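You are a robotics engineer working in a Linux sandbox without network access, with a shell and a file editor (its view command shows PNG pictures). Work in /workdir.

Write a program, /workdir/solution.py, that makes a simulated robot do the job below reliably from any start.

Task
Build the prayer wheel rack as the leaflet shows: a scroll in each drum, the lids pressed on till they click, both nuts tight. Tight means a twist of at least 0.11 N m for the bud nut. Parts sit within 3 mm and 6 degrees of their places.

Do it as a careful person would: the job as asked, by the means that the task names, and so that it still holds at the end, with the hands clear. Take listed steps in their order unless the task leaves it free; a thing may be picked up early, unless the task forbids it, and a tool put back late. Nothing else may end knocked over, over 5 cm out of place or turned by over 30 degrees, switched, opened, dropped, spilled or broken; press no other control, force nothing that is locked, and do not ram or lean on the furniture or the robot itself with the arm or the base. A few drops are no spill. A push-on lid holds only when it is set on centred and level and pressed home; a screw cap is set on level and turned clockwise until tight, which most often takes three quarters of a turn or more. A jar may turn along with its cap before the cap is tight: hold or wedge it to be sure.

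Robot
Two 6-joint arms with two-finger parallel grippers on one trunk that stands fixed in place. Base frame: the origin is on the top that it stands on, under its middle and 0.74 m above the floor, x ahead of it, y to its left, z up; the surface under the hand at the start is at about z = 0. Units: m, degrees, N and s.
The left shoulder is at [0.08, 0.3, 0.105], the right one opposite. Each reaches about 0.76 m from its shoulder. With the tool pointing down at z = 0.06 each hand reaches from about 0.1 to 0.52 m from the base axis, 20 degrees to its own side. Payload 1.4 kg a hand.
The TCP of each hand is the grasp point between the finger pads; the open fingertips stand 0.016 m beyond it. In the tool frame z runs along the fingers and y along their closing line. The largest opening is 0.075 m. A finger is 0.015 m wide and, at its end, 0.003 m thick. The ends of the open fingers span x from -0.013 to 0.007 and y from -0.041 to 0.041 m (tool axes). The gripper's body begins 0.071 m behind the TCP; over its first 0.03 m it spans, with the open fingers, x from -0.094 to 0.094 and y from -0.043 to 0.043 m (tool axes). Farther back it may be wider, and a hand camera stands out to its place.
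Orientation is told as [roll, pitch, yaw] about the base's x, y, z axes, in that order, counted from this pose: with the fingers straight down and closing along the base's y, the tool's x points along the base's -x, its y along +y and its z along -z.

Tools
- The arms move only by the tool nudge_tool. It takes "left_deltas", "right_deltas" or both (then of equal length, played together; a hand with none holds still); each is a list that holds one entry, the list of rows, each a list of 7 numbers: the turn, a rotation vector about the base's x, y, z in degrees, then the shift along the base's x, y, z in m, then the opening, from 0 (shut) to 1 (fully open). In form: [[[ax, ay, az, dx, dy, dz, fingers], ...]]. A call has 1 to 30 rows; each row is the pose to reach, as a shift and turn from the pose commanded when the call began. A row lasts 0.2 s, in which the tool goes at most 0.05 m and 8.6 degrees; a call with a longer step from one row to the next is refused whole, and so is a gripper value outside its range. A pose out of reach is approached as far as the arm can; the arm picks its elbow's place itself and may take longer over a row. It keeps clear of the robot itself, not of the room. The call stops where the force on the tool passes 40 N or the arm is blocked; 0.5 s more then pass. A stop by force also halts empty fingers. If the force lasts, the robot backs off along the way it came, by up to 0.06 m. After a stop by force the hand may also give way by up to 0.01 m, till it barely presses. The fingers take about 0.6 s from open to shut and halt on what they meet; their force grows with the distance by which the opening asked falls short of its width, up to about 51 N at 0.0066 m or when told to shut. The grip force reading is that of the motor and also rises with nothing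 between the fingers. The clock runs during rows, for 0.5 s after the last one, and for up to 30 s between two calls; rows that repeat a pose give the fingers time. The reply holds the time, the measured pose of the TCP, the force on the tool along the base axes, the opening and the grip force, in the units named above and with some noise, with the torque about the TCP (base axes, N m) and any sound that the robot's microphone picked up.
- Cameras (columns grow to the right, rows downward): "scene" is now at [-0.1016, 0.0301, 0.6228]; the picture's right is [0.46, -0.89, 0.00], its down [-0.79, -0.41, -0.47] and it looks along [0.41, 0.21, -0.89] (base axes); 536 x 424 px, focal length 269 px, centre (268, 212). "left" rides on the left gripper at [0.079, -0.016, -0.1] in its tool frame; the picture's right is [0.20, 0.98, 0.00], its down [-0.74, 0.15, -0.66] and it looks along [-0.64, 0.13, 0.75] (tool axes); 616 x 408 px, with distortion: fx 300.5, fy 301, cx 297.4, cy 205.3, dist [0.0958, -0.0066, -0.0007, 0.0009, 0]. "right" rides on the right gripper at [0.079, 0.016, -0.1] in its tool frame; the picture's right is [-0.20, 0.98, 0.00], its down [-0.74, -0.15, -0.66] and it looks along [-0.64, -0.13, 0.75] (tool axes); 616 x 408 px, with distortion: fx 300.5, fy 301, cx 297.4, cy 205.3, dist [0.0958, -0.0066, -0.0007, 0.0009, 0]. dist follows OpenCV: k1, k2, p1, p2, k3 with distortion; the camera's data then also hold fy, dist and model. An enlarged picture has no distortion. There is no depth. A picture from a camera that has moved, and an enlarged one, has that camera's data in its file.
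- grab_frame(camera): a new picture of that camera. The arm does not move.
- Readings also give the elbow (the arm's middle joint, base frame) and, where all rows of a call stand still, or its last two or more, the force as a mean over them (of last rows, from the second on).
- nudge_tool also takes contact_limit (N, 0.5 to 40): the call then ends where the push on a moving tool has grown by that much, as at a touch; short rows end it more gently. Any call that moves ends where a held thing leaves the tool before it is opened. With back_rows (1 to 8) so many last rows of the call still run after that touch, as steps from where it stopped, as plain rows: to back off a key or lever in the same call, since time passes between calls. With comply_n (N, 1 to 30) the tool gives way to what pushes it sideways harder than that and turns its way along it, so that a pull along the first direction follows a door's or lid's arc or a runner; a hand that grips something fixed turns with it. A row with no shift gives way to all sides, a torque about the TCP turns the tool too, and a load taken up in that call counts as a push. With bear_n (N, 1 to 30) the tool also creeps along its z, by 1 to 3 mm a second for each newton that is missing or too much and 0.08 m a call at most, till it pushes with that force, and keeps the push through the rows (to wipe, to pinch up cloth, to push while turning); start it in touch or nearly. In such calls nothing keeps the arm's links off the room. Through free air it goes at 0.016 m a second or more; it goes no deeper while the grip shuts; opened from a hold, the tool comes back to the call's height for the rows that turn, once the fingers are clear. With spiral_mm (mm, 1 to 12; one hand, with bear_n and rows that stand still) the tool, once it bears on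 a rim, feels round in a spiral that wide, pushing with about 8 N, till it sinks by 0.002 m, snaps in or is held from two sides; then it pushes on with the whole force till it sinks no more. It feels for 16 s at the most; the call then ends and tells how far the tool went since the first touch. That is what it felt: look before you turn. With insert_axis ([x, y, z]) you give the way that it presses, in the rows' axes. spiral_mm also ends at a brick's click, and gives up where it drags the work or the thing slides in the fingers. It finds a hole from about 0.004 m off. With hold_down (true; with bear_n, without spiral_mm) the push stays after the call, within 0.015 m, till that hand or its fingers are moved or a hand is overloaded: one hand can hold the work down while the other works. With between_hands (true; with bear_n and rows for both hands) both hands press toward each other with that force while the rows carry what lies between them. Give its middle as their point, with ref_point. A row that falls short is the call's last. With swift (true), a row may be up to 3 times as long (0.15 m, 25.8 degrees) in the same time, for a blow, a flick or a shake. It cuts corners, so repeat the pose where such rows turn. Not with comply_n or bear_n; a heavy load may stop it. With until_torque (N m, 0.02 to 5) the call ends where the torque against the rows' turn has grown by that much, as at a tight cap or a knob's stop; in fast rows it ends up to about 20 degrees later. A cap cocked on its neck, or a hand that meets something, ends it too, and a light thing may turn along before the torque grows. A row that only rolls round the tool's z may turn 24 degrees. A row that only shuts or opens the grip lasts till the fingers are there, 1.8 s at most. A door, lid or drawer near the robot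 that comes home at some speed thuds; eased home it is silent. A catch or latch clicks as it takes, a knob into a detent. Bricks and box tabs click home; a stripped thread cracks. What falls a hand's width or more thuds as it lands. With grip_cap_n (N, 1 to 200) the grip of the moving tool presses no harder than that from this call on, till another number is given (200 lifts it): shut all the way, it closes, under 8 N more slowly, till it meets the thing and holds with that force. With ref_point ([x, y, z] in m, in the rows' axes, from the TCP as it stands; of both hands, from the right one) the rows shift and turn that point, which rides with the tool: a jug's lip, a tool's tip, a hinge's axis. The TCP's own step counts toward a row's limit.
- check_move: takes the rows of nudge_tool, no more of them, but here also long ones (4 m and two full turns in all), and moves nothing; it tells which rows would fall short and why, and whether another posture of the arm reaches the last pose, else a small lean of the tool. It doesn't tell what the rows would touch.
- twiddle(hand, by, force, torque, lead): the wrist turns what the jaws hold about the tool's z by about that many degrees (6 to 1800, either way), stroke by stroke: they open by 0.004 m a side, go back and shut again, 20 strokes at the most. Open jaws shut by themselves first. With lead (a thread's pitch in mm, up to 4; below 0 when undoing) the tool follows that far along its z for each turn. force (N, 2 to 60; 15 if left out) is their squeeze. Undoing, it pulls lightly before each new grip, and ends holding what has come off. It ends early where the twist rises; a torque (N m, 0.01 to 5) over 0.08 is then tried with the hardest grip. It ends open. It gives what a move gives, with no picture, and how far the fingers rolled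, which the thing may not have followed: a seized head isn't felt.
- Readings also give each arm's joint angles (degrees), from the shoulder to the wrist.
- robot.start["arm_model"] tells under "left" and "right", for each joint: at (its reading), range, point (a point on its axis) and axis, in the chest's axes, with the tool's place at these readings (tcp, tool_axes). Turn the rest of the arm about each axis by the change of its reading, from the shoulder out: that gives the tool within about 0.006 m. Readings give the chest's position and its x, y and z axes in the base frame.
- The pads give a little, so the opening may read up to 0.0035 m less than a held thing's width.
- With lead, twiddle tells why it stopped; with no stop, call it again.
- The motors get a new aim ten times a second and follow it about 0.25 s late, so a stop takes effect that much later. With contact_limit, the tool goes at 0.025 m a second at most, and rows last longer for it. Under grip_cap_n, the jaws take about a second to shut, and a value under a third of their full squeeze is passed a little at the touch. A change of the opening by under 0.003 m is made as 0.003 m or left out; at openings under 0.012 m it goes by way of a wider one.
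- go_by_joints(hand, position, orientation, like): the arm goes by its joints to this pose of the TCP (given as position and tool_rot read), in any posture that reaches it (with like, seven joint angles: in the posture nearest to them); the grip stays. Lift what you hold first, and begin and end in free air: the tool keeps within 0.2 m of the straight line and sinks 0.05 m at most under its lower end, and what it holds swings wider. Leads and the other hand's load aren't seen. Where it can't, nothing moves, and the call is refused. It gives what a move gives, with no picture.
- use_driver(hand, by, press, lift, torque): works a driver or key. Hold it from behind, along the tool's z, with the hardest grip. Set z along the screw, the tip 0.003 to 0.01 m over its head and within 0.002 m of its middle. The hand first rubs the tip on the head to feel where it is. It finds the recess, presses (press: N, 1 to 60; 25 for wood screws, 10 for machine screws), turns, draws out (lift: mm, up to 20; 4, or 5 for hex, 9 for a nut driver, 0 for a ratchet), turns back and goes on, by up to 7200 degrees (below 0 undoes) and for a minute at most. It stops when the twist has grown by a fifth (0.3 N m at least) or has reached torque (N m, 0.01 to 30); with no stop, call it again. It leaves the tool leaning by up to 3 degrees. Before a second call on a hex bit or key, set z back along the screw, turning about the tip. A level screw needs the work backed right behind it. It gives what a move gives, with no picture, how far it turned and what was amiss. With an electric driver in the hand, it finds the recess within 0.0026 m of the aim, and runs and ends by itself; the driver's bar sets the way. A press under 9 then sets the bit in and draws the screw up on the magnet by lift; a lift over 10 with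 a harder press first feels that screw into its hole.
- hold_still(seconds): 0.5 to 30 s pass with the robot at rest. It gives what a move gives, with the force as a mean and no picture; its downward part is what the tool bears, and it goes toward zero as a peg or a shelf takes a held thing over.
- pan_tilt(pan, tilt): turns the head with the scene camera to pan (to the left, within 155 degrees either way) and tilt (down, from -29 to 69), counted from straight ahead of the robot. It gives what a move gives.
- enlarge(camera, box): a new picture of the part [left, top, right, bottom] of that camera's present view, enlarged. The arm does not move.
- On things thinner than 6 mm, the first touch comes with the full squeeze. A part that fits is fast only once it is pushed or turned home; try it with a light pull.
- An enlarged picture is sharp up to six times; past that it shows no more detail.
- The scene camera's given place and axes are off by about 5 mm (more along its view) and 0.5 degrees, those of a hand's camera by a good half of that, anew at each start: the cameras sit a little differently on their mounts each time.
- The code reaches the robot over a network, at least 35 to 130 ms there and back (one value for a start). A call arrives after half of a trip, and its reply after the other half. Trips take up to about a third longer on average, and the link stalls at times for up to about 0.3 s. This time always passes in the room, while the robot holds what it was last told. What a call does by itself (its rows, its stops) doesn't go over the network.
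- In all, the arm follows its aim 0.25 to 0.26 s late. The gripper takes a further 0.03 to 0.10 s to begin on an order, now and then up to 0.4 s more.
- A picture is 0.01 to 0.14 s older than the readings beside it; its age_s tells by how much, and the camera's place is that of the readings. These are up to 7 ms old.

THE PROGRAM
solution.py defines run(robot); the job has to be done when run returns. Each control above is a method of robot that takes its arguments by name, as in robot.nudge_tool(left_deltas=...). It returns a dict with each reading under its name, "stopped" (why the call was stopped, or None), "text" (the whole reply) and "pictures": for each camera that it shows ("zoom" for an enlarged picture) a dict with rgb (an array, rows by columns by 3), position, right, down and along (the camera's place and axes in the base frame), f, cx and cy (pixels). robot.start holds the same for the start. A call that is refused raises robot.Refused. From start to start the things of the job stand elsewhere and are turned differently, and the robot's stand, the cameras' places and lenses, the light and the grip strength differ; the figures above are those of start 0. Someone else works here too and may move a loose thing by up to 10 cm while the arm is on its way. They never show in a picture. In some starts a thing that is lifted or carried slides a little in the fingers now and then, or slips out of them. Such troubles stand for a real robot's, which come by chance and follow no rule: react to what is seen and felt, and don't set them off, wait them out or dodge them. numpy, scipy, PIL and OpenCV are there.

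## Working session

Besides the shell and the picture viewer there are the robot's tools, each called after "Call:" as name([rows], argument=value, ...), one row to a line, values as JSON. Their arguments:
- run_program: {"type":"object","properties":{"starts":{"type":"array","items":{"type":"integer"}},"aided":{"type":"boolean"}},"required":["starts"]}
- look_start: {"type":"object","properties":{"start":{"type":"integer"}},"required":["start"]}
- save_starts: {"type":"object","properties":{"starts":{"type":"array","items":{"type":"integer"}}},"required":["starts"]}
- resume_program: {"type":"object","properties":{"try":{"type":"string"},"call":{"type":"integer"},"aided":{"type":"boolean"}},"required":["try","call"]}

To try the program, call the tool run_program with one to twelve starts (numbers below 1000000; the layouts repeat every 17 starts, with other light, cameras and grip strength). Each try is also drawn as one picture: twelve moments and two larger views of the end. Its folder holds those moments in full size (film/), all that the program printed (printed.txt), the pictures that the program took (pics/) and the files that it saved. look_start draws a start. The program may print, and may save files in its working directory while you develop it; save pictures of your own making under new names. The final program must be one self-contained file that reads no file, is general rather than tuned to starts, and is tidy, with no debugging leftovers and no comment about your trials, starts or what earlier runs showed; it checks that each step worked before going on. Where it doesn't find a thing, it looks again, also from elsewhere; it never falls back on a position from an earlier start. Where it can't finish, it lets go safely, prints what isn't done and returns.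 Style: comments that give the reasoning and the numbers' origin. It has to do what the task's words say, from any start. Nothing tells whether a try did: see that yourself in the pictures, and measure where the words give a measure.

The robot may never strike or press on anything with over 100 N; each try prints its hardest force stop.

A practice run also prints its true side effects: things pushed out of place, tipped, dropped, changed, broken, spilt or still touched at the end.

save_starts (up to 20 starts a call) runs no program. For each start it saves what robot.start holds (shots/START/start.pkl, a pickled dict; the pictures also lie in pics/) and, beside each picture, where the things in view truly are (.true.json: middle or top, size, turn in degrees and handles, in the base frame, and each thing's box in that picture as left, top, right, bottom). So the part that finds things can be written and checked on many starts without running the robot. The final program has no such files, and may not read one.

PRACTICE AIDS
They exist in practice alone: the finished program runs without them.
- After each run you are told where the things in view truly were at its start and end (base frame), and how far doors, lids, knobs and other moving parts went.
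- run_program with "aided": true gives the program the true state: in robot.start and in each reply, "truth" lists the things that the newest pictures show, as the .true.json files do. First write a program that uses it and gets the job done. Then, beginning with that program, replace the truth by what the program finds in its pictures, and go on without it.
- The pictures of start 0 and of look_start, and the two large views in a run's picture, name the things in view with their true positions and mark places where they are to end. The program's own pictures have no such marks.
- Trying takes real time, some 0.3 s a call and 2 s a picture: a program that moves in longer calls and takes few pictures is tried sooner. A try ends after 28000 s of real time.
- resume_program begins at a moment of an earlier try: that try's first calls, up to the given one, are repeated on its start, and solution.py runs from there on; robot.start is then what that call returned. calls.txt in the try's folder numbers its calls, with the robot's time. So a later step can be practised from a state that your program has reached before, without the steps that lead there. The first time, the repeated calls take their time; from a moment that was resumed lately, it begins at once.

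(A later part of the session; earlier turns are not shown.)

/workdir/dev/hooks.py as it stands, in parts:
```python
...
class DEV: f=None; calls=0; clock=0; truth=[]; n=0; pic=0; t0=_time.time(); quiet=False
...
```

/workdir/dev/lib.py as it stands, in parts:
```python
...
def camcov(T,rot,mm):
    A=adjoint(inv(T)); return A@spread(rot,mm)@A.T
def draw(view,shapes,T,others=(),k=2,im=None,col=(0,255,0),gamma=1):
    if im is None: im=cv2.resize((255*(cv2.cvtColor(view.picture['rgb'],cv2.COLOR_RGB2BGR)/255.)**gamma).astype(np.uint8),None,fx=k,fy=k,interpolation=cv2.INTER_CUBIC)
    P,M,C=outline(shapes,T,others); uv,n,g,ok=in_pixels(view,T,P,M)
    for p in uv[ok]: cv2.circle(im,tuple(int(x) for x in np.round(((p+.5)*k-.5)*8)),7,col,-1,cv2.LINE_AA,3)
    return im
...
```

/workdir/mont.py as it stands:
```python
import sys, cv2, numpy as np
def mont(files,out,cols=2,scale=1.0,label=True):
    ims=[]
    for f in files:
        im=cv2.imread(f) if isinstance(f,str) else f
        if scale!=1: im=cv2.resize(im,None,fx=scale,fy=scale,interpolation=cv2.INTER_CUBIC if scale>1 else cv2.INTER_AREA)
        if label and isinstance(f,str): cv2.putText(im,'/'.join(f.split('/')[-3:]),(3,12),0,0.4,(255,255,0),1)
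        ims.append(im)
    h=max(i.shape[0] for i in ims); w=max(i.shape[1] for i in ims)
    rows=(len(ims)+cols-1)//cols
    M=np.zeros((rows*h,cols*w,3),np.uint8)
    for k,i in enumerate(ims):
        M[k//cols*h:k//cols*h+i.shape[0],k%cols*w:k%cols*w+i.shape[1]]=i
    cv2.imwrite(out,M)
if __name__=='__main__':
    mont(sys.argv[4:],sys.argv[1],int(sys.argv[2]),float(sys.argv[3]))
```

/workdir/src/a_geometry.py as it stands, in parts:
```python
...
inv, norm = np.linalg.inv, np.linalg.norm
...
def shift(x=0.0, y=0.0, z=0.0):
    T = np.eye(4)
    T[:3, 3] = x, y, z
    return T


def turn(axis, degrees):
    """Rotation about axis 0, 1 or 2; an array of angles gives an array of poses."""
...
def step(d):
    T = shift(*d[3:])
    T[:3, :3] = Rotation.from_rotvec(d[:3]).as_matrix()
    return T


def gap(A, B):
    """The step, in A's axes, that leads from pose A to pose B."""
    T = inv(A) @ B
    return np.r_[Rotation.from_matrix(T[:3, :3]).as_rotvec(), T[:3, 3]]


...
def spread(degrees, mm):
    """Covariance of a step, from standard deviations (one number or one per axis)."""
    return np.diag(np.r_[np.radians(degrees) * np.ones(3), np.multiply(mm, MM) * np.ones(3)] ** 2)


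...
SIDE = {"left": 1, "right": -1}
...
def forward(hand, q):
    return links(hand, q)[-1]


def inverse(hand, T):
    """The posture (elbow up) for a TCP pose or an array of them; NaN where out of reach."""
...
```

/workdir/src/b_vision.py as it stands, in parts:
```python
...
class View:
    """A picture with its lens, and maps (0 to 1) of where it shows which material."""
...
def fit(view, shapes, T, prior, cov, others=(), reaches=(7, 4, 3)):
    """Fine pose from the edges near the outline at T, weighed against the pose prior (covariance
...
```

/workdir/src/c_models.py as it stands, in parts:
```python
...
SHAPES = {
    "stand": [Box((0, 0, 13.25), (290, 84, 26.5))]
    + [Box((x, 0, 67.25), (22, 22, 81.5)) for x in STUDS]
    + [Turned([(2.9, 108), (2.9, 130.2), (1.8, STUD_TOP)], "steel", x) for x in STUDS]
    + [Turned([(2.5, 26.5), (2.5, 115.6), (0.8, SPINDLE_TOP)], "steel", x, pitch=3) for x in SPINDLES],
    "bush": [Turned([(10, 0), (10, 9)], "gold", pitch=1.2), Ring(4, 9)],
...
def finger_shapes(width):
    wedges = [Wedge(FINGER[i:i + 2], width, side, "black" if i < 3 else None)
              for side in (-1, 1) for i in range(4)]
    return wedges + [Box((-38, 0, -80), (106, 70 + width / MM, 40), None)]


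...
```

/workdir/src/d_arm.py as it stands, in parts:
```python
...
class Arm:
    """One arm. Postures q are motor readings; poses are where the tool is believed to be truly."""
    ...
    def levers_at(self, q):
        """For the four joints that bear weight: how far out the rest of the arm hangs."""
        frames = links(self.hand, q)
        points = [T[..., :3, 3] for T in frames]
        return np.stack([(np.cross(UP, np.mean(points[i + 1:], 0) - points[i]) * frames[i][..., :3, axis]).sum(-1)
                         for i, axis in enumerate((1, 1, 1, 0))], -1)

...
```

View /tmp/m.png

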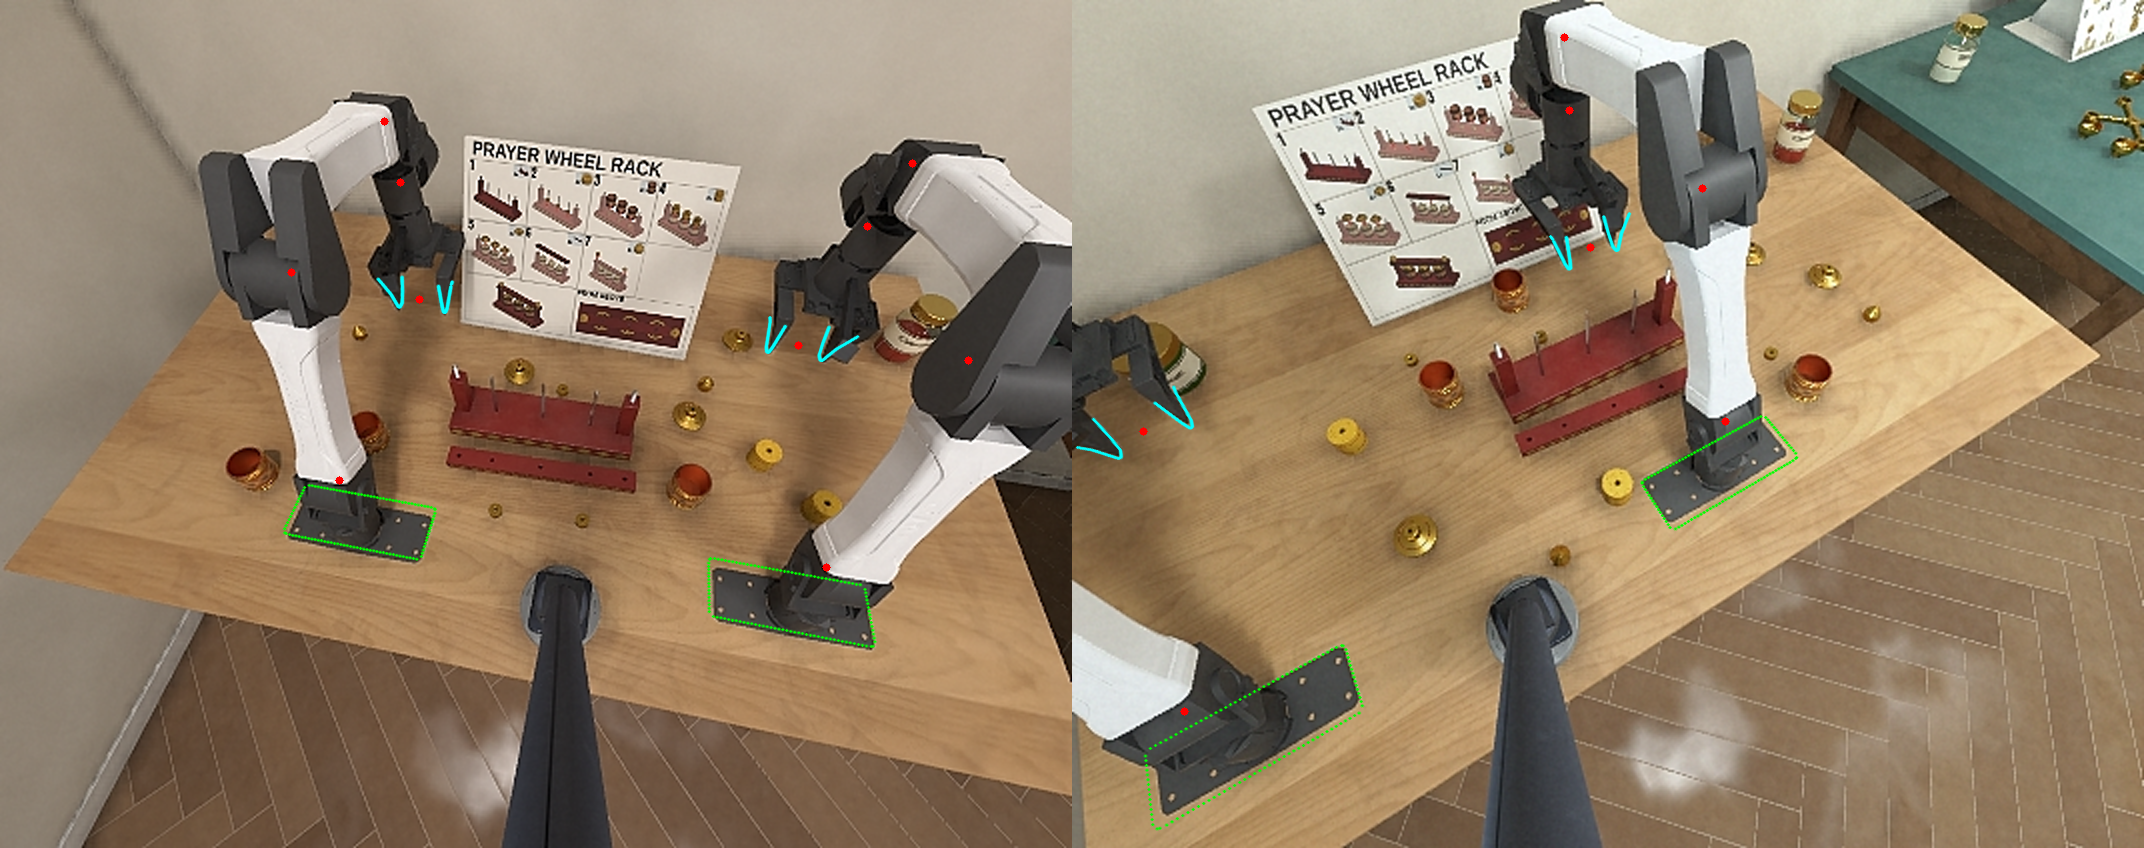

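```bash
cd /workdir && cat > dev/t16.py <<'E'
exec(open('/workdir/dev/lib.py').read()); DEV.quiet=True
from scipy.optimize import least_squares
ST=shift(0.276,0.07)@turn(2,-90); D=pickle.load(open('/workdir/dev/calib.pkl','rb'))
sc=np.r_[[np.pi/180]*3,[1e-3]*3]
def lev(h,q):
    class A: hand=h
    return Arm.levers_at(A,q)
blocks={'zero':(6,5),'shift':(3,30),'pre':(3,30),'aff':(9,10),'preaff':(9,10),'tool':(6,np.r_[1,1,1,5,5,5]),'sag':(4,10),'back':(6,.5),'cross':(36,3),'ori':(9,10),'rot':(3,3),'quad':(18,3),'fade':(1,1)}
def model(h,E,p):
    q=np.array([d['q'] for d in E]); R=forward(h,q); P=(R[:,:3,3]-[.35,.3*SIDE[h],.1])*10; q0=q
    if 'pre' in p:
        R=R.copy(); R[:,:3,3]+=(p['pre']+(P@p['preaff'].reshape(3,3).T if 'preaff' in p else 0))*1e-3; q=inverse(h,R)
    q=q+p.get('zero',0)
    if 'sag' in p: q=q+(lev(h,q)*p['sag'])@np.eye(4,6,1)
    if 'back' in p: q=q+p['back']*np.clip((np.array([d['cmd'] for d in E])-q0)/.6,-1,1)
    if 'cross' in p: q=q+np.radians(q0-[0,25,75,80,0,0])@p['cross'].reshape(6,6).T
    T=forward(h,q)
    if 'shift' in p: T[:,:3,3]+=p['shift']*1e-3
    if 'aff' in p: T[:,:3,3]+=P@p['aff'].reshape(3,3).T*1e-3
    if 'quad' in p: T[:,:3,3]+=np.c_[P**2,P*np.roll(P,1,1)]@p['quad'].reshape(3,6).T*1e-3
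    if 'ori' in p: T[:,:3,3]+=R[:,:3,2]@p['ori'].reshape(3,3).T*1e-3
    if 'rot' in p: T[:,:3,:3]=Rotation.from_rotvec(p['rot'],degrees=True).as_matrix()@T[:,:3,:3]
    if 'tool' in p: T=T@step(p['tool']*sc)
    return T
for run_ in sorted({d['run'] for d in D})[:2]:
  for h in SIDE:
    E=[d for d in D if d['run']==run_ and d['hand']==h and d['share']>.58]
    print(run_[-8:],h,len(E)); M=[ST@inv(d['T'])@inv(d['L']) for d in E]
    for names in ('zero shift','zero pre','zero shift aff','zero pre preaff','zero shift aff tool','zero pre preaff tool','zero pre preaff tool sag back','zero shift ori tool','zero shift aff ori tool','zero shift aff quad tool','zero cross','zero cross tool'):
        names=names.split()
        sd=np.concatenate([np.ones(blocks[n][0])*blocks[n][1] for n in names])
        def unpack(x):
            p={};i=0
            for n in names: p[n]=x[i:i+blocks[n][0]]; i+=blocks[n][0]
            return p
        def res(x,raw=False):
            r=np.array([gap(T,m)/sc for T,m in zip(model(h,E,unpack(x)),M)])
            return r if raw else np.r_[(r/[.2,.2,.2,1,1,1]).ravel(),x/sd]
        s=least_squares(res,np.zeros(len(sd)),loss='soft_l1'); r=res(s.x,True)
        print('  %-28s'%'+'.join(names),'rms',np.sqrt((r**2).mean(0)).round(2),{k:v.round(1) for k,v in unpack(s.x).items()} if names in(['zero','pre','preaff','tool'],) else '')
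E
time python dev/t16.py 2>&1 | sed 's/array//g' | cut -c1-320
```

```text
1_start1 left 22
  zero+shift                   rms [0.22 0.23 0.23 2.37 1.31 1.48] 
  zero+pre                     rms [0.22 0.23 0.23 2.36 1.3  1.48] 
  zero+shift+aff               rms [0.2  0.22 0.23 1.33 0.99 0.88] 
  zero+pre+preaff              rms [0.2  0.22 0.23 1.35 0.96 0.87] 
  zero+shift+aff+tool          rms [0.2  0.22 0.23 1.08 0.58 0.94] 
  zero+pre+preaff+tool         rms [0.2  0.22 0.23 1.08 0.58 0.94] {'zero': ([ 0.7,  0.7, -0.6,  0.7, -0.2, -0.3]), 'pre': ([ 1. , -4.9,  5.9]), 'preaff': ([ 0.4,  1.4, -1.2, -2.1, -1.4, -0.4,  3.1,  1.4,  0.3]), 'tool': ([-0. ,  0. ,  0. ,  1.9, -0.9, -0.5])}
  zero+pre+preaff+tool+sag+back rms [0.15 0.19 0.21 1.07 0.52 0.88] 
  zero+shift+ori+tool          rms [0.2  0.22 0.23 1.08 0.71 0.79] 
  zero+shift+aff+ori+tool      rms [0.19 0.22 0.23 0.89 0.49 0.78] 
  zero+shift+aff+quad+tool     rms [0.2  0.22 0.23 0.76 0.48 0.74] 
  zero+cross                   rms [0.15 0.14 0.15 1.06 0.76 0.99] 
  zero+cross+tool              rms [0.12 0.11 0.13 0.99 0.58 0.82] 
1_start1 right 24
  zero+shift                   rms [0.48 0.56 0.29 2.76 2.65 5.15] 
  zero+pre                     rms [0.37 0.5  0.33 3.01 2.83 5.11] 
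  zero+shift+aff               rms [0.49 0.54 0.29 2.08 2.63 4.42] 
  zero+pre+preaff              rms [0.38 0.49 0.32 2.71 2.56 4.41] 
  zero+shift+aff+tool          rms [0.46 0.44 0.31 2.2  2.46 4.48] 
  zero+pre+preaff+tool         rms [0.37 0.43 0.33 2.75 2.31 4.5 ] {'zero': ([-0.8, -0.4, -2.2, -3.4, -0.2, -0.6]), 'pre': ([-20.5,  -3.2,   1.5]), 'preaff': ([ 3.1, -2.7,  1.5, -0.2,  0.9,  4. ,  1.6, -3.8,  2.2]), 'tool': ([-0.1,  0.2, -0. , -1.6,  1.2, -1.7])}
  zero+pre+preaff+tool+sag+back rms [0.42 0.31 0.4  2.61 2.23 4.68] 
  zero+shift+ori+tool          rms [0.46 0.44 0.3  2.12 2.5  4.46] 
  zero+shift+aff+ori+tool      rms [0.46 0.44 0.3  1.94 2.58 4.24] 
  zero+shift+aff+quad+tool     rms [0.46 0.44 0.31 1.09 1.87 2.91] 
  zero+cross                   rms [0.71 0.38 0.41 2.54 2.18 4.76] 
  zero+cross+tool              rms [0.43 0.32 0.23 1.71 2.15 3.64] 
_start18 left 21
  zero+shift                   rms [0.3  0.42 0.24 2.25 0.75 1.45] 
  zero+pre                     rms [0.29 0.41 0.24 2.22 0.75 1.45] 
  zero+shift+aff               rms [0.29 0.41 0.24 1.3  0.63 1.07] 
  zero+pre+preaff              rms [0.28 0.4  0.24 1.29 0.62 1.07] 
  zero+shift+aff+tool          rms [0.27 0.4  0.25 1.33 0.53 0.98] 
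  zero+pre+preaff+tool         rms [0.27 0.39 0.25 1.31 0.54 0.98] {'zero': ([ 0.7,  0.6,  0.5, -0.3, -0.4, -0.4]), 'pre': ([-0.9, -3.9,  7.2]), 'preaff': ([ 1.1, -0.6, -3.4, -1.3, -0.8,  1.7,  2.6,  0.8,  0.7]), 'tool': ([-0.1, -0.1,  0. ,  0.6,  0.4, -1.6])}
  zero+pre+preaff+tool+sag+back rms [0.22 0.36 0.19 1.11 0.5  0.97] 
  zero+shift+ori+tool          rms [0.27 0.4  0.25 1.23 0.85 0.86] 
  zero+shift+aff+ori+tool      rms [0.27 0.39 0.25 1.09 0.46 0.8 ] 
  zero+shift+aff+quad+tool     rms [0.27 0.4  0.25 0.75 0.43 0.79] 
  zero+cross                   rms [0.29 0.25 0.17 1.46 0.54 1.42] 
  zero+cross+tool              rms [0.22 0.26 0.17 1.11 0.47 1.04] 
_start18 right 24
  zero+shift                   rms [0.58 0.65 0.29 3.42 3.27 6.16] 
  zero+pre                     rms [0.46 0.58 0.33 3.71 3.41 6.09] 
  zero+shift+aff               rms [0.59 0.64 0.29 3.11 2.94 4.83] 
  zero+pre+preaff              rms [0.46 0.56 0.32 3.74 3.04 4.92] 
  zero+shift+aff+tool          rms [0.55 0.54 0.3  3.16 2.76 4.92] 
  zero+pre+preaff+tool         rms [0.45 0.5  0.33 3.59 2.65 5.09] {'zero': ([-0.7, -0.4, -2.9, -2.7, -0.4, -0.7]), 'pre': ([-15.7,  -8.4,  -4.4]), 'preaff': ([ 3.8, -3.7, -0.2, -1. ,  1.7,  5.7,  2.9, -2.6,  4.7]), 'tool': ([-0.1,  0.3,  0. , -1.8,  0.9, -1.2])}
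  zero+pre+preaff+tool+sag+back rms [0.47 0.38 0.36 3.51 2.44 5.32] 
  zero+shift+ori+tool          rms [0.55 0.53 0.3  2.85 3.02 4.9 ] 
  zero+shift+aff+ori+tool      rms [0.55 0.53 0.3  2.87 2.71 4.76] 
  zero+shift+aff+quad+tool     rms [0.55 0.54 0.3  2.12 1.82 2.65] 
  zero+cross                   rms [0.68 0.32 0.39 2.93 2.6  5.45] 
  zero+cross+tool              rms [0.51 0.29 0.25 2.14 2.32 4.57] 
real	0m27.024s
user	0m36.946s
sys	0m0.103s
```

```bash
cd /workdir && cat > dev/t17.py <<'E'
exec(open('/workdir/dev/t16.py').read().split('for run_ in sorted')[0])
h='right'; E=[d for d in D if d['hand']==h and d['share']>.58 and not d['rep']]; M=[ST@inv(d['T'])@inv(d['L']) for d in E]
names='zero pre'.split(); sd=np.concatenate([np.ones(blocks[n][0])*blocks[n][1] for n in names])
def unpack(x):
    p={};i=0
    for n in names: p[n]=x[i:i+blocks[n][0]]; i+=blocks[n][0]
    return p
def res(x): return np.r_[(np.array([gap(T,m)/sc for T,m in zip(model(h,E,unpack(x)),M)])/[.2,.2,.2,1,1,1]).ravel(),x/sd]
s=least_squares(res,np.zeros(len(sd)),loss='soft_l1'); print(unpack(s.x))
rows=[]
for d,T,m in zip(E,model(h,E,unpack(s.x)),M):
    B=turn(2,d['q'][0])[:3,:3]; q=d['q']
    rows.append((q[0],'%s q %s pitch %4.0f pos %s rot %s dp %s  de %s'%(d['run'][-2:],np.round(q).astype(int),q[1]+q[2]+q[3]-180,np.round(T[:3,3]*1000).astype(int),np.round(Rotation.from_matrix(m[:3,:3]@T[:3,:3].T).as_rotvec(degrees=True)@B,1),np.round((m-T)[:3,3]@B*1000).astype(int),np.round(inverse(h,m)-inverse(h,T),1))))
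for r in sorted(rows): print(r[1])
E
python dev/t17.py
```

```text
{'zero': array([-0.42 ,  0.704, -1.042, -5.491, -0.052, -0.977]), 'pre': array([-30.845,  -2.885,   2.036])}
35 q [ 17 -25 108  80  36  60] pitch  -17 pos [ 217 -174  218] rot [ 0.1 -0.1 -0.4] dp [ 1 -1  2]  de [-0.3  0.1 -0.6  0.3  0.1 -0.1]
18 q [ 18 -25 108  80  36  60] pitch  -17 pos [ 217 -172  218] rot [-0.3 -0.1 -0.8] dp [-9 -9  9]  de [-2.9 -0.8 -2.2  4.3  0.6  2.4]
t1 q [ 18 -25 108  80  36  60] pitch  -17 pos [ 216 -173  218] rot [-0.2 -0.2 -0.9] dp [-7 -7  8]  de [-2.2 -0.8 -1.8  3.2  0.3  1.5]
t1 q [26  7 90 76 39 79] pitch   -7 pos [312 -88 175] rot [-1.3 -0.5  0.1] dp [1 5 7]  de [ 1.6 -0.  -1.8  0.5 -1.7 -1.5]
18 q [26  7 89 77 39 79] pitch   -7 pos [312 -87 174] rot [-2.4 -0.1 -0.1] dp [ 2  7 13]  de [ 2.6  0.6 -4.   2.  -3.  -2.4]
t1 q [43 18 68 80 27 62] pitch  -14 pos [301   3 203] rot [-0.8  0.  -0.1] dp [1 1 3]  de [ 0.6  0.4 -1.3  0.7 -1.  -0.4]
18 q [43 18 68 80 27 62] pitch  -14 pos [301   3 202] rot [-0.8  0.2 -0.2] dp [2 2 2]  de [ 0.7  0.8 -1.5  0.7 -1.  -0.7]
35 q [43 19 67 81 25 61] pitch  -13 pos [301  -1 202] rot [0.3 0.5 0.1] dp [-1 -6  6]  de [-1.1  0.7 -2.4  2.6  0.7  1.2]
35 q [45 -7 84 80 18 35] pitch  -24 pos [219 -69 261] rot [ 0.2 -0.2 -0.3] dp [-1 -1  1]  de [-0.3 -0.4  0.   0.1  0.1 -0.1]
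18 q [46 -8 85 80 18 35] pitch  -23 pos [217 -71 258] rot [-0.2 -0.2 -0.3] dp [-2  0  2]  de [ 0.2 -0.4 -0.   0.2 -0.4 -0.3]
t1 q [46 -7 84 80 18 35] pitch  -24 pos [218 -69 260] rot [ 0.1 -0.2 -0.3] dp [-1 -1  2]  de [-0.2 -0.3 -0.1  0.2  0.  -0.1]
t1 q [ 53 -32 114  59  12  15] pitch  -38 pos [161 -84 225] rot [ 0.1 -0.4  0.1] dp [ 1 -2  0]  de [-0.7 -0.3  0.3 -0.3  0.5  0.5]
35 q [ 53 -32 114  59  12  15] pitch  -38 pos [160 -84 226] rot [ 0.2 -0.2  0.3] dp [ 2 -3  0]  de [-1.4  0.1  0.2 -0.4  1.4  1.1]
18 q [ 53 -31 114  59  12  14] pitch  -38 pos [161 -82 226] rot [-0.1 -0.2  0. ] dp [ 0 -1  1]  de [-0.4 -0.1 -0.   0.1  0.2  0.4]
35 q [56  4 79 78  5 15] pitch  -19 pos [214 -19 229] rot [0.2 0.3 0.3] dp [1 2 2]  de [ 0.1  0.7 -1.2  0.8  0.2  0. ]
t1 q [57  3 79 78  5 15] pitch  -19 pos [211 -18 228] rot [-0.1  1.3 -0.2] dp [0 3 9]  de [ 0.7  2.2 -5.   4.  -0.4 -0.9]
18 q [57  4 78 79  5 14] pitch  -19 pos [210 -18 229] rot [-0.2  0.9 -0.6] dp [-5  5  8]  de [ 1.2  0.6 -2.9  3.1 -0.9 -1.6]
35 q [57 17 60 83  8 25] pitch  -20 pos [237  31 239] rot [-0.  -0.  -0.2] dp [0 0 0]  de [ 0.   0.  -0.2  0.1 -0.1 -0.2]
t1 q [58 18 61 83  9 25] pitch  -18 pos [236  35 226] rot [ 0.1  0.8 -0.6] dp [-3 -1  7]  de [-0.1  0.8 -3.   2.9 -0.1 -0.5]
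18 q [58 17 61 83  8 25] pitch  -20 pos [234  32 237] rot [-0.3  0.4 -0.5] dp [-4  1  5]  de [ 0.3  0.2 -1.6  1.8 -0.6 -0.7]
t1 q [ 66 -24  96  76  -3  -5] pitch  -32 pos [128 -83 267] rot [ 0.3 -0.2  0.2] dp [1 0 1]  de [-0.3  0.1 -0.1 -0.3  0.5  0.2]
18 q [ 66 -24  96  76  -3  -5] pitch  -32 pos [127 -83 268] rot [ 0.4 -0.   0.1] dp [1 0 1]  de [-0.5  0.2 -0.5  0.1  0.7  0.2]
35 q [ 67 -24  95  78  -3  -6] pitch  -30 pos [124 -88 266] rot [ 0.5 -0.2  0.1] dp [1 0 0]  de [-0.7 -0.1  0.  -0.3  0.8  0.4]
18 q [68 -2 92 60 -4 -7] pitch  -30 pos [172  33 211] rot [-0.1  0.8 -0.6] dp [-2  3  4]  de [ 0.8  0.7 -1.8  2.1 -0.8 -1.1]
18 q [ 68  15  77  82 -18 -67] pitch   -6 pos [182  35 175] rot [ 0.1 -0.1  0.2] dp [1 1 0]  de [ 0.1 -0.   0.1 -0.3  0.1  0.1]
35 q [ 68  14  77  81 -18 -67] pitch   -8 pos [184  41 174] rot [ 0.  -0.   0.2] dp [1 1 0]  de [ 0.1  0.1 -0.1 -0.1  0.1  0.1]
t1 q [ 68  14  77  82 -19 -67] pitch   -7 pos [182  35 175] rot [ 0.1 -0.   0.3] dp [0 1 0]  de [ 0.   0.  -0.  -0.1  0.2  0.3]
t1 q [68 -2 93 60 -4 -7] pitch  -30 pos [169  31 208] rot [-0.2 -0.1  0.2] dp [-1  0 -1]  de [ 0.  -0.3  0.7 -0.4 -0.1  0.2]
35 q [68 -2 93 60 -4 -7] pitch  -30 pos [169  33 210] rot [-0.   0.4 -0.3] dp [-2  2  2]  de [ 0.5  0.2 -0.8  1.2 -0.4 -0.7]
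18 q [ 71  19  60  82  -8 -22] pitch  -19 pos [167  74 228] rot [ 0.   0.7 -0.5] dp [1 3 1]  de [ 0.5  1.4 -2.5  1.9 -0.3 -1. ]
t1 q [ 71  19  60  82  -8 -22] pitch  -19 pos [166  74 229] rot [0.1 0.1 0.1] dp [ 0  1 -1]  de [ 0.  -0.   0.3 -0.1  0.1  0. ]
35 q [ 71  19  60  83  -8 -22] pitch  -19 pos [164  73 230] rot [0.3 0.2 0.2] dp [ 1 -1 -1]  de [-0.4  0.2  0.  -0.1  0.5  0.4]
18 q [ 76  -7 114  41 -25 -33] pitch  -33 pos [160  35 149] rot [-0.6 -0.3  0.5] dp [-1  1 -3]  de [ 0.5 -0.6  1.5 -1.4 -0.5  0.4]
t1 q [ 76  -7 114  41 -25 -33] pitch  -33 pos [160  35 150] rot [-0.2  0.6 -0.4] dp [0 6 1]  de [ 1.3  0.8 -1.3  1.8 -1.1 -1.6]
35 q [ 76  -7 113  41 -24 -33] pitch  -32 pos [158  35 151] rot [ 0.1 -0.2  0.7] dp [-1  0 -1]  de [-0.2 -0.5  0.9 -0.9  0.6  0.8]
18 q [ 77 -31 114  59 -10 -13] pitch  -39 pos [105 -57 226] rot [-0.3 -0.2  0.5] dp [ 0 -1 -1]  de [-0.3 -0.5  0.6 -0.5  0.3  0.8]
t1 q [ 77 -31 114  59 -11 -13] pitch  -39 pos [105 -56 227] rot [-0.2 -0.3  0.5] dp [ 0 -1  0]  de [-0.5 -0.4  0.4 -0.5  0.5  1. ]
35 q [ 78 -31 114  59 -11 -14] pitch  -38 pos [101 -55 226] rot [ 0.  -0.2  0.5] dp [ 1 -3 -1]  de [-1.2 -0.4  0.6 -0.8  1.2  1.4]
35 q [ 79  30  59  77 -27 -64] pitch  -13 pos [159 142 162] rot [0.1 0.1 0.3] dp [ 0 -1 -2]  de [-0.1 -0.3  0.9 -0.7  0.2  0.4]
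18 q [ 79  22  83  66 -39 -76] pitch   -9 pos [179  98 123] rot [ 0.3  0.1 -0.1] dp [-1 -1 -2]  de [-0.3 -0.1  0.5 -0.5  0.4  0.2]
t1 q [ 79  22  83  67 -39 -76] pitch   -9 pos [178  98 124] rot [ 0.3  0.1 -0.1] dp [ 0 -2 -2]  de [-0.3 -0.1  0.4 -0.3  0.3  0.2]
35 q [ 79  22  82  67 -39 -76] pitch   -9 pos [178  99 126] rot [ 0.3  0.2 -0.3] dp [ 0 -2 -2]  de [-0.3  0.1  0.1 -0.1  0.4  0. ]
18 q [ 81  16  83  83 -30  86] pitch    2 pos [204  31 185] rot [-0.1 -0.1 -0.2] dp [ 0  1 -2]  de [ 0.2  0.1  0.4 -0.4 -0.1 -0.4]
t1 q [ 81  17  83  83 -30  86] pitch    2 pos [204  32 183] rot [-0.1 -0.1 -0.1] dp [ 0  1 -2]  de [ 0.3  0.1  0.4 -0.4 -0.1 -0.4]
35 q [ 82  17  83  84 -30  86] pitch    3 pos [201  31 182] rot [ 0.1 -0.2 -0.1] dp [ 0  1 -2]  de [ 0.1 -0.1  0.6 -0.6  0.1 -0.3]
t1 q [ 84  -6  83  78 -17 -31] pitch  -25 pos [ 85   5 259] rot [0.  0.2 0. ] dp [ 1  1 -1]  de [ 0.1  0.3 -0.2  0.1  0.  -0. ]
35 q [ 85  -6  82  78 -17 -32] pitch  -25 pos [ 85   5 261] rot [0.3 0.2 0.1] dp [ 1 -1  0]  de [-0.3  0.4 -0.3  0.   0.4  0.3]
18 q [ 85  -6  83  78 -17 -32] pitch  -25 pos [ 84   5 260] rot [-0.2  0.   0.1] dp [ 1  1 -2]  de [ 0.3  0.1  0.4 -0.3 -0.3 -0.2]
18 q [ 94 -21 107  64 -28 -39] pitch  -30 pos [ 59 -20 223] rot [-0.6  0.7 -0.9] dp [ 4  8 -1]  de [ 2.3  2.3 -1.7  1.8 -2.  -3. ]
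t1 q [ 94 -21 107  64 -27 -39] pitch  -30 pos [ 58 -21 220] rot [-0.6  0.4 -0.7] dp [ 2  7 -1]  de [ 2.3  1.6 -1.2  1.5 -2.  -2.7]
35 q [ 95 -21 107  64 -28 -39] pitch  -30 pos [ 57 -20 220] rot [-0.1  0.1  0. ] dp [ 0 -1 -2]  de [-0.1  0.1  0.3 -0.3 -0.   0.2]
18 q [100 -44 116  81 -30 -44] pitch  -28 pos [  52 -143  218] rot [-0.5 -0.6  0.8] dp [  0 -12  -1]  de [-6.4 -2.7  1.8 -4.6  2.3  8.6]
t1 q [100 -44 116  81 -30 -44] pitch  -28 pos [  52 -142  219] rot [-0.7 -0.4  0.8] dp [  1 -12  -1]  de [-5.7 -2.4  1.8 -4.3  1.9  7.8]
35 q [100 -44 116  81 -30 -44] pitch  -28 pos [  50 -143  217] rot [ 0.  -0.6  0.7] dp [  1 -14   2]  de [-8.3 -2.7  1.3 -5.1  3.6 10.1]
```

```bash
cd /workdir && cat > dev/t18.py <<'E'
exec(open('/workdir/dev/t16.py').read().split('for run_ in sorted')[0])
ims=[]
h='right'; P={'zero':np.array([-0.42 ,  0.704, -1.042, -5.491, -0.052, -0.977]), 'pre': np.array([-30.845,  -2.885,   2.036])}
raw=[d for r in sorted({d['run'] for d in D}) for d in pickle.load(open(r+'/data.pkl','rb'))]
for d,r in zip(D,raw):
    if d['hand']==h and d['run'].endswith('18') and not d['rep'] and round(d['q'][0]) in(18,26,57,100):
        pic=dict(r['pic']); pic['rgb']=cv2.imdecode(pic['rgb'],1); v=View(pic); o=[(inv(d['L']),finger_shapes(.075))]
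        im=draw(v,SHAPES['stand'],d['T'],o,col=(0,255,0),gamma=.7); T=inv(model(h,[d],P)[0]@d['L'])@ST
        T2,c,sh,n=fit(v,SHAPES['stand'],T,T,spread(1,5),o); print(d['share'],sh,gap(T,T2)/sc,gap(T,d['T'])/sc)
        im=draw(v,SHAPES['stand'],T2,o,im=im,col=(255,255,0)); ims.append(im[:520])
cv2.imwrite('/tmp/m.png',cv2.resize(np.vstack([np.hstack(ims[:2]),np.hstack(ims[2:4])]),None,fx=.8,fy=.8,interpolation=cv2.INTER_AREA))
E
python dev/t18.py
```

```text
0.6996423794831962 0.7138953874724958 [-0.339 -0.047  0.307 -3.2   -0.897 -4.283] [ -0.167   0.213   0.813 -12.687   1.768  -8.265]
0.6739101527310436 0.7633577432814659 [-0.599 -0.086 -0.103  0.59  -2.056 -1.322] [-1.137  2.108  0.051  0.137 -2.297 -6.208]
0.5951429893936444 0.7030935178171717 [-0.191 -0.054 -0.494  1.823  1.749  0.851] [ 0.304  0.875  0.64  -6.093  7.23  -6.313]
0.7059254556230423 0.5822211620566092 [-1.36  -1.825  0.182  4.444 -6.357 -3.15 ] [ -0.406  -0.7    -0.814   8.179 -10.839  -3.506]
```

View /tmp/m.png

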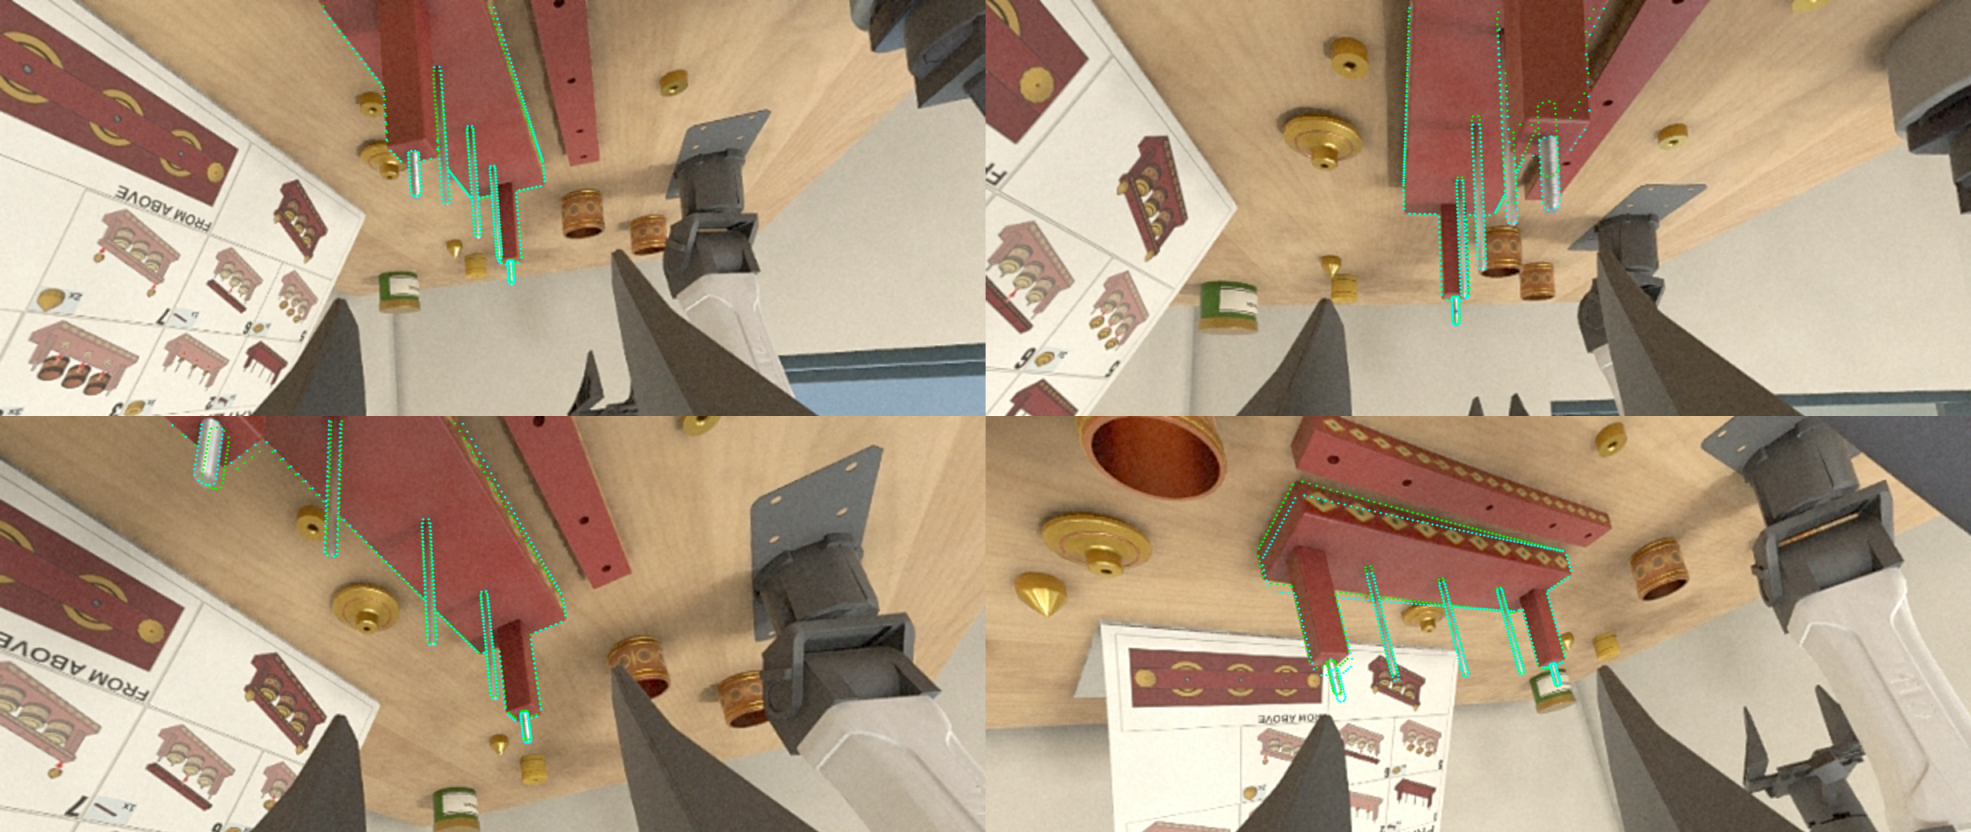

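```bash
cd /workdir && cat > dev/t19.py <<'E'
exec(open('/workdir/dev/t16.py').read().split('for run_ in sorted')[0])
raw=[d for r in sorted({d['run'] for d in D}) for d in pickle.load(open(r+'/data.pkl','rb'))]
PP={'right':{'zero':np.array([-0.42 ,  0.704, -1.042, -5.491, -0.052, -0.977]), 'pre': np.array([-30.845,  -2.885,   2.036])},'left':{'zero':np.array([.5,0,0,.9,0,0]),'pre':np.array([-3.,1,0])}}
rail=shift(0.195,0.059)@turn(2,-89); rng=np.random.default_rng(0)
for d,r in zip(D,raw):
    h=d['hand']; pic=dict(r['pic']); pic['rgb']=cv2.imdecode(pic['rgb'],1); v=View(pic); o=[(inv(d['L']),finger_shapes(.075))]
    T0=inv(model(h,[d],PP[h])[0]@d['L'])@ST; best=None; cov=camcov(T0,1.5,8)
    for T in [T0,d['T']]+[T0@step(np.linalg.cholesky(camcov(T0,.4,2.5))@rng.normal(size=6)) for _ in range(3)]:
        f=fit(v,SHAPES['stand'],T,T0,cov,o,reaches=(9,7,5,5,4,4,3,3))
        if best is None or f[2]>best[2]: best=f
    d['old']=d['T'],d['share']; d['T'],d['cov'],d['share'],d['n']=best
pickle.dump(D,open('/workdir/dev/calib2.pkl','wb'))
print(np.sort([d['share'] for d in D]).round(2)[::6]); print(np.sort([norm(gap(d['old'][0],d['T'])[3:])*1000 for d in D]).round(1)[::6])
E
python dev/t19.py; cat > dev/t20.py <<'E'
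exec(open('/workdir/dev/t16.py').read().split('for run_ in sorted')[0])
D=pickle.load(open('/workdir/dev/calib2.pkl','rb'))
blocks.update(lin=(3,30),damp=(1,50),stand=(3,[.5,.5,.5]),base=(3,2))
def jac(h,q):
    T=forward(h,q); J=[]
    for e in np.eye(6):
        U=forward(h,q+.01*e); J.append(np.c_[Rotation.from_matrix(U[:,:3,:3]@T[:,:3,:3].transpose(0,2,1)).as_rotvec(),(U-T)[:,:3,3]]/np.radians(.01))
    return np.array(J).transpose(1,2,0)
m0=model
def model(h,E,p):
    if 'lin' in p:
        q=np.array([d['q'] for d in E]); J=jac(h,q); lam=(p['damp'][0]*1e-3+.01)**2 if 'damp' in p else 0
        dq=np.degrees(np.linalg.solve(J.transpose(0,2,1)@J+lam*np.eye(6),J.transpose(0,2,1)@np.r_[0,0,0,p['lin']*1e-3][:,None])[...,0])
        E=[dict(q=d['q']+x,cmd=d['cmd']+x) for d,x in zip(E,dq)]
    T=m0(h,E,p)
    if 'stand' in p: T=ST@shift(*p['stand'][:2]*1e-3)@turn(2,p['stand'][2])@inv(ST)@T
    return T
if __name__=='__main__':
 for run_ in sorted({d['run'] for d in D}):
  for h in SIDE:
    E=[d for d in D if d['run']==run_ and d['hand']==h and d['share']>.58]
    print(run_[-8:],h,len(E)); M=[ST@inv(d['T'])@inv(d['L']) for d in E]
    for names in ('zero shift','zero pre','zero lin','zero lin damp','zero lin damp tool','zero lin damp tool sag','zero lin damp tool sag back'):
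        names=names.split()
        sd=np.concatenate([np.ones(blocks[n][0])*blocks[n][1] for n in names])
        def unpack(x):
            p={};i=0
            for n in names: p[n]=x[i:i+blocks[n][0]]; i+=blocks[n][0]
            return p
        def res(x,raw=False):
            r=np.array([gap(T,m)/sc for T,m in zip(model(h,E,unpack(x)),M)])
            return r if raw else np.r_[(r/[.2,.2,.2,1,1,1]).ravel(),x/sd]
        s=least_squares(res,np.zeros(len(sd)),loss='soft_l1'); r=res(s.x,True)
        print('  %-28s'%'+'.join(names),'rms',np.sqrt((r**2).mean(0)).round(2),{k:v.round(1) for k,v in unpack(s.x).items()} if len(names)==7 else '')
E
python dev/t20.py | sed 's/array//g; s/  */ /g' | cut -c1-330
```

```text
[0.47 0.6  0.61 0.62 0.63 0.63 0.64 0.65 0.65 0.67 0.67 0.68 0.68 0.69 0.7  0.7  0.71 0.71 0.72 0.73 0.74 0.74 0.77 0.8 ]
[0.  0.  0.  0.  0.  0.  0.  0.  0.  0.1 0.1 0.1 0.1 0.2 0.3 0.4 0.6 0.7 1.3 2.7 3.5 4.9 7.  9.6]
1_start1 left 23
 zero+shift rms [0.22 0.23 0.22 2.33 1.32 1.43] 
 zero+pre rms [0.22 0.23 0.22 2.32 1.31 1.43] 
 zero+lin rms [0.22 0.23 0.22 2.33 1.31 1.44] 
 zero+lin+damp rms [0.22 0.23 0.22 2.33 1.31 1.44] 
 zero+lin+damp+tool rms [0.22 0.24 0.22 1.85 0.97 1.29] 
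 zero+lin+damp+tool+sag rms [0.21 0.22 0.22 1.87 1. 1.24] 
 zero+lin+damp+tool+sag+back rms [0.19 0.21 0.19 1.82 0.92 1.2 ] 
1_start1 right 24
 zero+shift rms [0.42 0.32 0.28 2. 2.21 2.01] 
 zero+pre rms [0.34 0.31 0.26 2.32 2.43 1.97] 
 zero+lin rms [0.42 0.47 0.23 1.83 2.48 2.51] 
 zero+lin+damp rms [0.37 0.34 0.23 1.94 2.02 1.64] 
 zero+lin+damp+tool rms [0.35 0.28 0.22 1.85 1.97 1.67] 
 zero+lin+damp+tool+sag rms [0.34 0.29 0.21 1.85 1.92 1.64] 
 zero+lin+damp+tool+sag+back rms [0.35 0.29 0.19 1.69 1.75 1.64] 
_start18 left 22
 zero+shift rms [0.29 0.27 0.25 1.98 0.82 1.32] 
 zero+pre rms [0.28 0.27 0.25 1.96 0.81 1.32] 
 zero+lin rms [0.28 0.27 0.25 1.98 0.82 1.33] 
 zero+lin+damp rms [0.28 0.27 0.25 1.98 0.82 1.33] 
 zero+lin+damp+tool rms [0.26 0.25 0.25 1.75 0.73 1.26] 
 zero+lin+damp+tool+sag rms [0.26 0.22 0.24 1.82 0.71 1.21] 
 zero+lin+damp+tool+sag+back rms [0.25 0.21 0.17 1.84 0.66 1.19] 
_start18 right 24
 zero+shift rms [0.5 0.29 0.26 1.83 2.71 4.04] 
 zero+pre rms [0.42 0.23 0.25 2.36 2.92 3.99] 
 zero+lin rms [0.47 0.5 0.24 1.58 2.98 4.74] 
 zero+lin+damp rms [0.43 0.34 0.24 1.7 2.42 3.77] 
 zero+lin+damp+tool rms [0.41 0.24 0.23 1.6 2.33 3.82] 
 zero+lin+damp+tool+sag rms [0.41 0.25 0.22 1.66 2.28 3.69] 
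 zero+lin+damp+tool+sag+back rms [0.42 0.24 0.19 1.62 2.17 3.67] 
_start35 left 24
 zero+shift rms [0.34 0.55 0.21 2.66 1.34 2.36] 
 zero+pre rms [0.34 0.55 0.21 2.65 1.35 2.34] 
 zero+lin rms [0.34 0.54 0.21 2.66 1.36 2.37] 
 zero+lin+damp rms [0.34 0.54 0.21 2.66 1.36 2.36] 
 zero+lin+damp+tool rms [0.33 0.55 0.21 2.63 1.4 2.34] 
 zero+lin+damp+tool+sag rms [0.36 0.5 0.21 2.48 1.18 2.24] 
 zero+lin+damp+tool+sag+back rms [0.36 0.5 0.18 2.59 1.11 2.26] 
_start35 right 24
 zero+shift rms [0.55 0.27 0.26 1.7 2.68 1.45] 
 zero+pre rms [0.49 0.28 0.22 3.09 2.89 1.49] 
 zero+lin rms [0.5 0.46 0.24 1.88 2.92 2.06] 
 zero+lin+damp rms [0.48 0.3 0.24 1.24 2.47 0.98] 
 zero+lin+damp+tool rms [0.46 0.27 0.23 1.29 2.42 0.99] 
 zero+lin+damp+tool+sag rms [0.45 0.29 0.22 1.14 2.44 0.9 ] 
 zero+lin+damp+tool+sag+back rms [0.44 0.28 0.19 1.08 2.44 0.84] 
```

```bash
cd /workdir && cat > dev/t21.py <<'E'
__name__='x'; exec(open('/workdir/dev/t20.py').read())
for h in SIDE:
    E=[d for d in D if d['hand']==h and d['share']>.58 and not d['rep']]; M=[ST@inv(d['T'])@inv(d['L']) for d in E]
    names='zero lin damp tool stand'.split(); sd=np.concatenate([np.ones(blocks[n][0])*blocks[n][1] for n in names])
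    def unpack(x):
        p={};i=0
        for n in names: p[n]=x[i:i+blocks[n][0]]; i+=blocks[n][0]
        return p
    def res(x): return np.r_[(np.array([gap(T,m)/sc for T,m in zip(model(h,E,unpack(x)),M)])/[.2,.2,.2,1,1,1]).ravel(),x/sd]
    s=least_squares(res,np.zeros(len(sd)),loss='cauchy'); print(unpack(s.x))
    rows=[]
    for d,T,m in zip(E,model(h,E,unpack(s.x)),M):
        B=turn(2,d['q'][0])[:3,:3]; q=d['q']
        if norm((m-T)[:3,3])>.0027: rows.append((q[0],'%s %.2f q %s pitch %4.0f pos %s rot %s dp %s'%(d['run'][-2:],d['share'],np.round(q).astype(int),q[1]+q[2]+q[3]-180,np.round(T[:3,3]*1000).astype(int),np.round(Rotation.from_matrix(m[:3,:3]@T[:3,:3].T).as_rotvec(degrees=True)@B,1),np.round((m-T)[:3,3]@B*1000).astype(int))))
    print(len(rows),'of',len(E))
    for r in sorted(rows): print(r[1])
E
python dev/t21.py
```

```text
{'zero': array([ 0.477,  0.482, -0.069,  0.343, -0.368, -0.289]), 'lin': array([-2.351,  1.046,  3.735]), 'damp': array([-5.533]), 'tool': array([-0.12 , -0.054,  0.022,  2.761, -0.342,  2.569]), 'stand': array([0.018, 0.   , 0.073])}
16 of 52
35 0.63 q [-98 -18 112  83  40  85] pitch   -3 pos [102  99 168] rot [2.3 0.9 0.6] dp [  1  -5 -11]
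18 0.65 q [-98 -18 113  82  40  84] pitch   -4 pos [104  98 166] rot [0.9 0.3 0.8] dp [ 0 -3 -4]
35 0.67 q [-81 -13 101  75  25  53] pitch  -18 pos [134  63 195] rot [ 0.2  0.2 -0.3] dp [-3 -1 -2]
t1 0.74 q [-79  -2 104  79  30 -89] pitch    1 pos [229  72 181] rot [ 0.6 -0.2  0.4] dp [ 0 -3 -3]
35 0.73 q [-79  -2 104  79  30 -89] pitch    1 pos [230  72 181] rot [ 0.6 -0.1  0.3] dp [ 0 -4 -3]
18 0.72 q [-79  -2 104  78  30 -89] pitch    0 pos [231  72 181] rot [ 0.4 -0.2  0.1] dp [ 0 -5 -3]
t1 0.62 q [-75  13  83  83  29  87] pitch   -1 pos [183 -11 152] rot [ 0.3 -0.  -0.5] dp [-1 -4 -3]
35 0.67 q [-71 -39 114  82  22  43] pitch  -23 pos [132 183 197] rot [0.3 0.2 0.3] dp [-2 -5  0]
18 0.70 q [-71 -39 114  83  21  43] pitch  -22 pos [131 184 195] rot [0.3 0.1 0.6] dp [-2 -4  0]
t1 0.70 q [-70 -39 114  83  21  42] pitch  -22 pos [132 185 196] rot [0.2 0.2 0.6] dp [-1 -2 -1]
35 0.60 q [-52 -12  93  78  -3  -8] pitch  -21 pos [204 112 218] rot [0.1 0.8 0.1] dp [ 0 -1  3]
35 0.63 q [-37 -24 109  70 -16 -32] pitch  -25 pos [217 153 193] rot [0.4 0.5 0.2] dp [-2 -1  4]
t1 0.64 q [-24   2  94  80 -19  97] pitch   -3 pos [289  90 186] rot [ 0.1 -0.2  0.2] dp [2 1 3]
35 0.61 q [-18 -28 110  80 -24 -50] pitch  -18 pos [214 213 195] rot [ 0.5 -0.1  0.5] dp [-2  0  5]
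18 0.69 q [  0 -35 122  79 -37 -67] pitch  -15 pos [208 232 167] rot [-0.3  0.  -0.3] dp [1 0 3]
35 0.60 q [  0 -35 121  79 -37 -67] pitch  -14 pos [207 233 168] rot [-0.3 -0.1 -0. ] dp [-1  0  3]
{'zero': array([-0.492,  0.722, -1.041, -5.733,  0.205, -0.541]), 'lin': array([-31.979,   7.307,   0.278]), 'damp': array([29.771]), 'tool': array([ 0.058,  0.333,  0.014, -0.35 ,  0.234, -0.977]), 'stand': array([ 9.796, -0.052, -0.378])}
11 of 54
35 0.69 q [ 17 -25 108  80  36  60] pitch  -17 pos [ 217 -176  217] rot [-0.   0.3 -0.3] dp [2 1 2]
18 0.70 q [ 18 -25 108  80  36  60] pitch  -17 pos [ 216 -174  218] rot [-0.4  0.1 -0.5] dp [-6 -4  7]
t1 0.74 q [ 18 -25 108  80  36  60] pitch  -17 pos [ 216 -174  217] rot [-0.2 -0.1 -0.4] dp [0 0 3]
t1 0.63 q [57  3 79 78  5 15] pitch  -19 pos [210 -18 227] rot [-0.1  0.9 -0. ] dp [0 2 7]
t1 0.73 q [ 66 -24  96  76  -3  -5] pitch  -32 pos [129 -84 267] rot [0.3 0.1 0. ] dp [1 2 1]
18 0.72 q [ 66 -24  96  76  -3  -5] pitch  -32 pos [129 -84 268] rot [ 0.4  0.2 -0. ] dp [1 2 2]
35 0.67 q [68 -2 93 60 -4 -7] pitch  -30 pos [169  33 209] rot [ 0.  -0.2  0.3] dp [ 0 -2 -2]
18 0.68 q [ 94 -21 107  64 -28 -39] pitch  -30 pos [ 59 -19 222] rot [-0.5  0.7 -1. ] dp [ 4  8 -1]
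t1 0.66 q [ 94 -21 107  64 -27 -39] pitch  -30 pos [ 58 -20 219] rot [-0.6  0.5 -0.9] dp [2 8 0]
35 0.58 q [ 95 -21 107  64 -28 -39] pitch  -30 pos [ 58 -19 220] rot [-0.3  0.6 -1.2] dp [4 6 0]
35 0.62 q [100 -44 116  81 -30 -44] pitch  -28 pos [  59 -139  219] rot [1.  0.2 0.2] dp [-1 -2  1]
```

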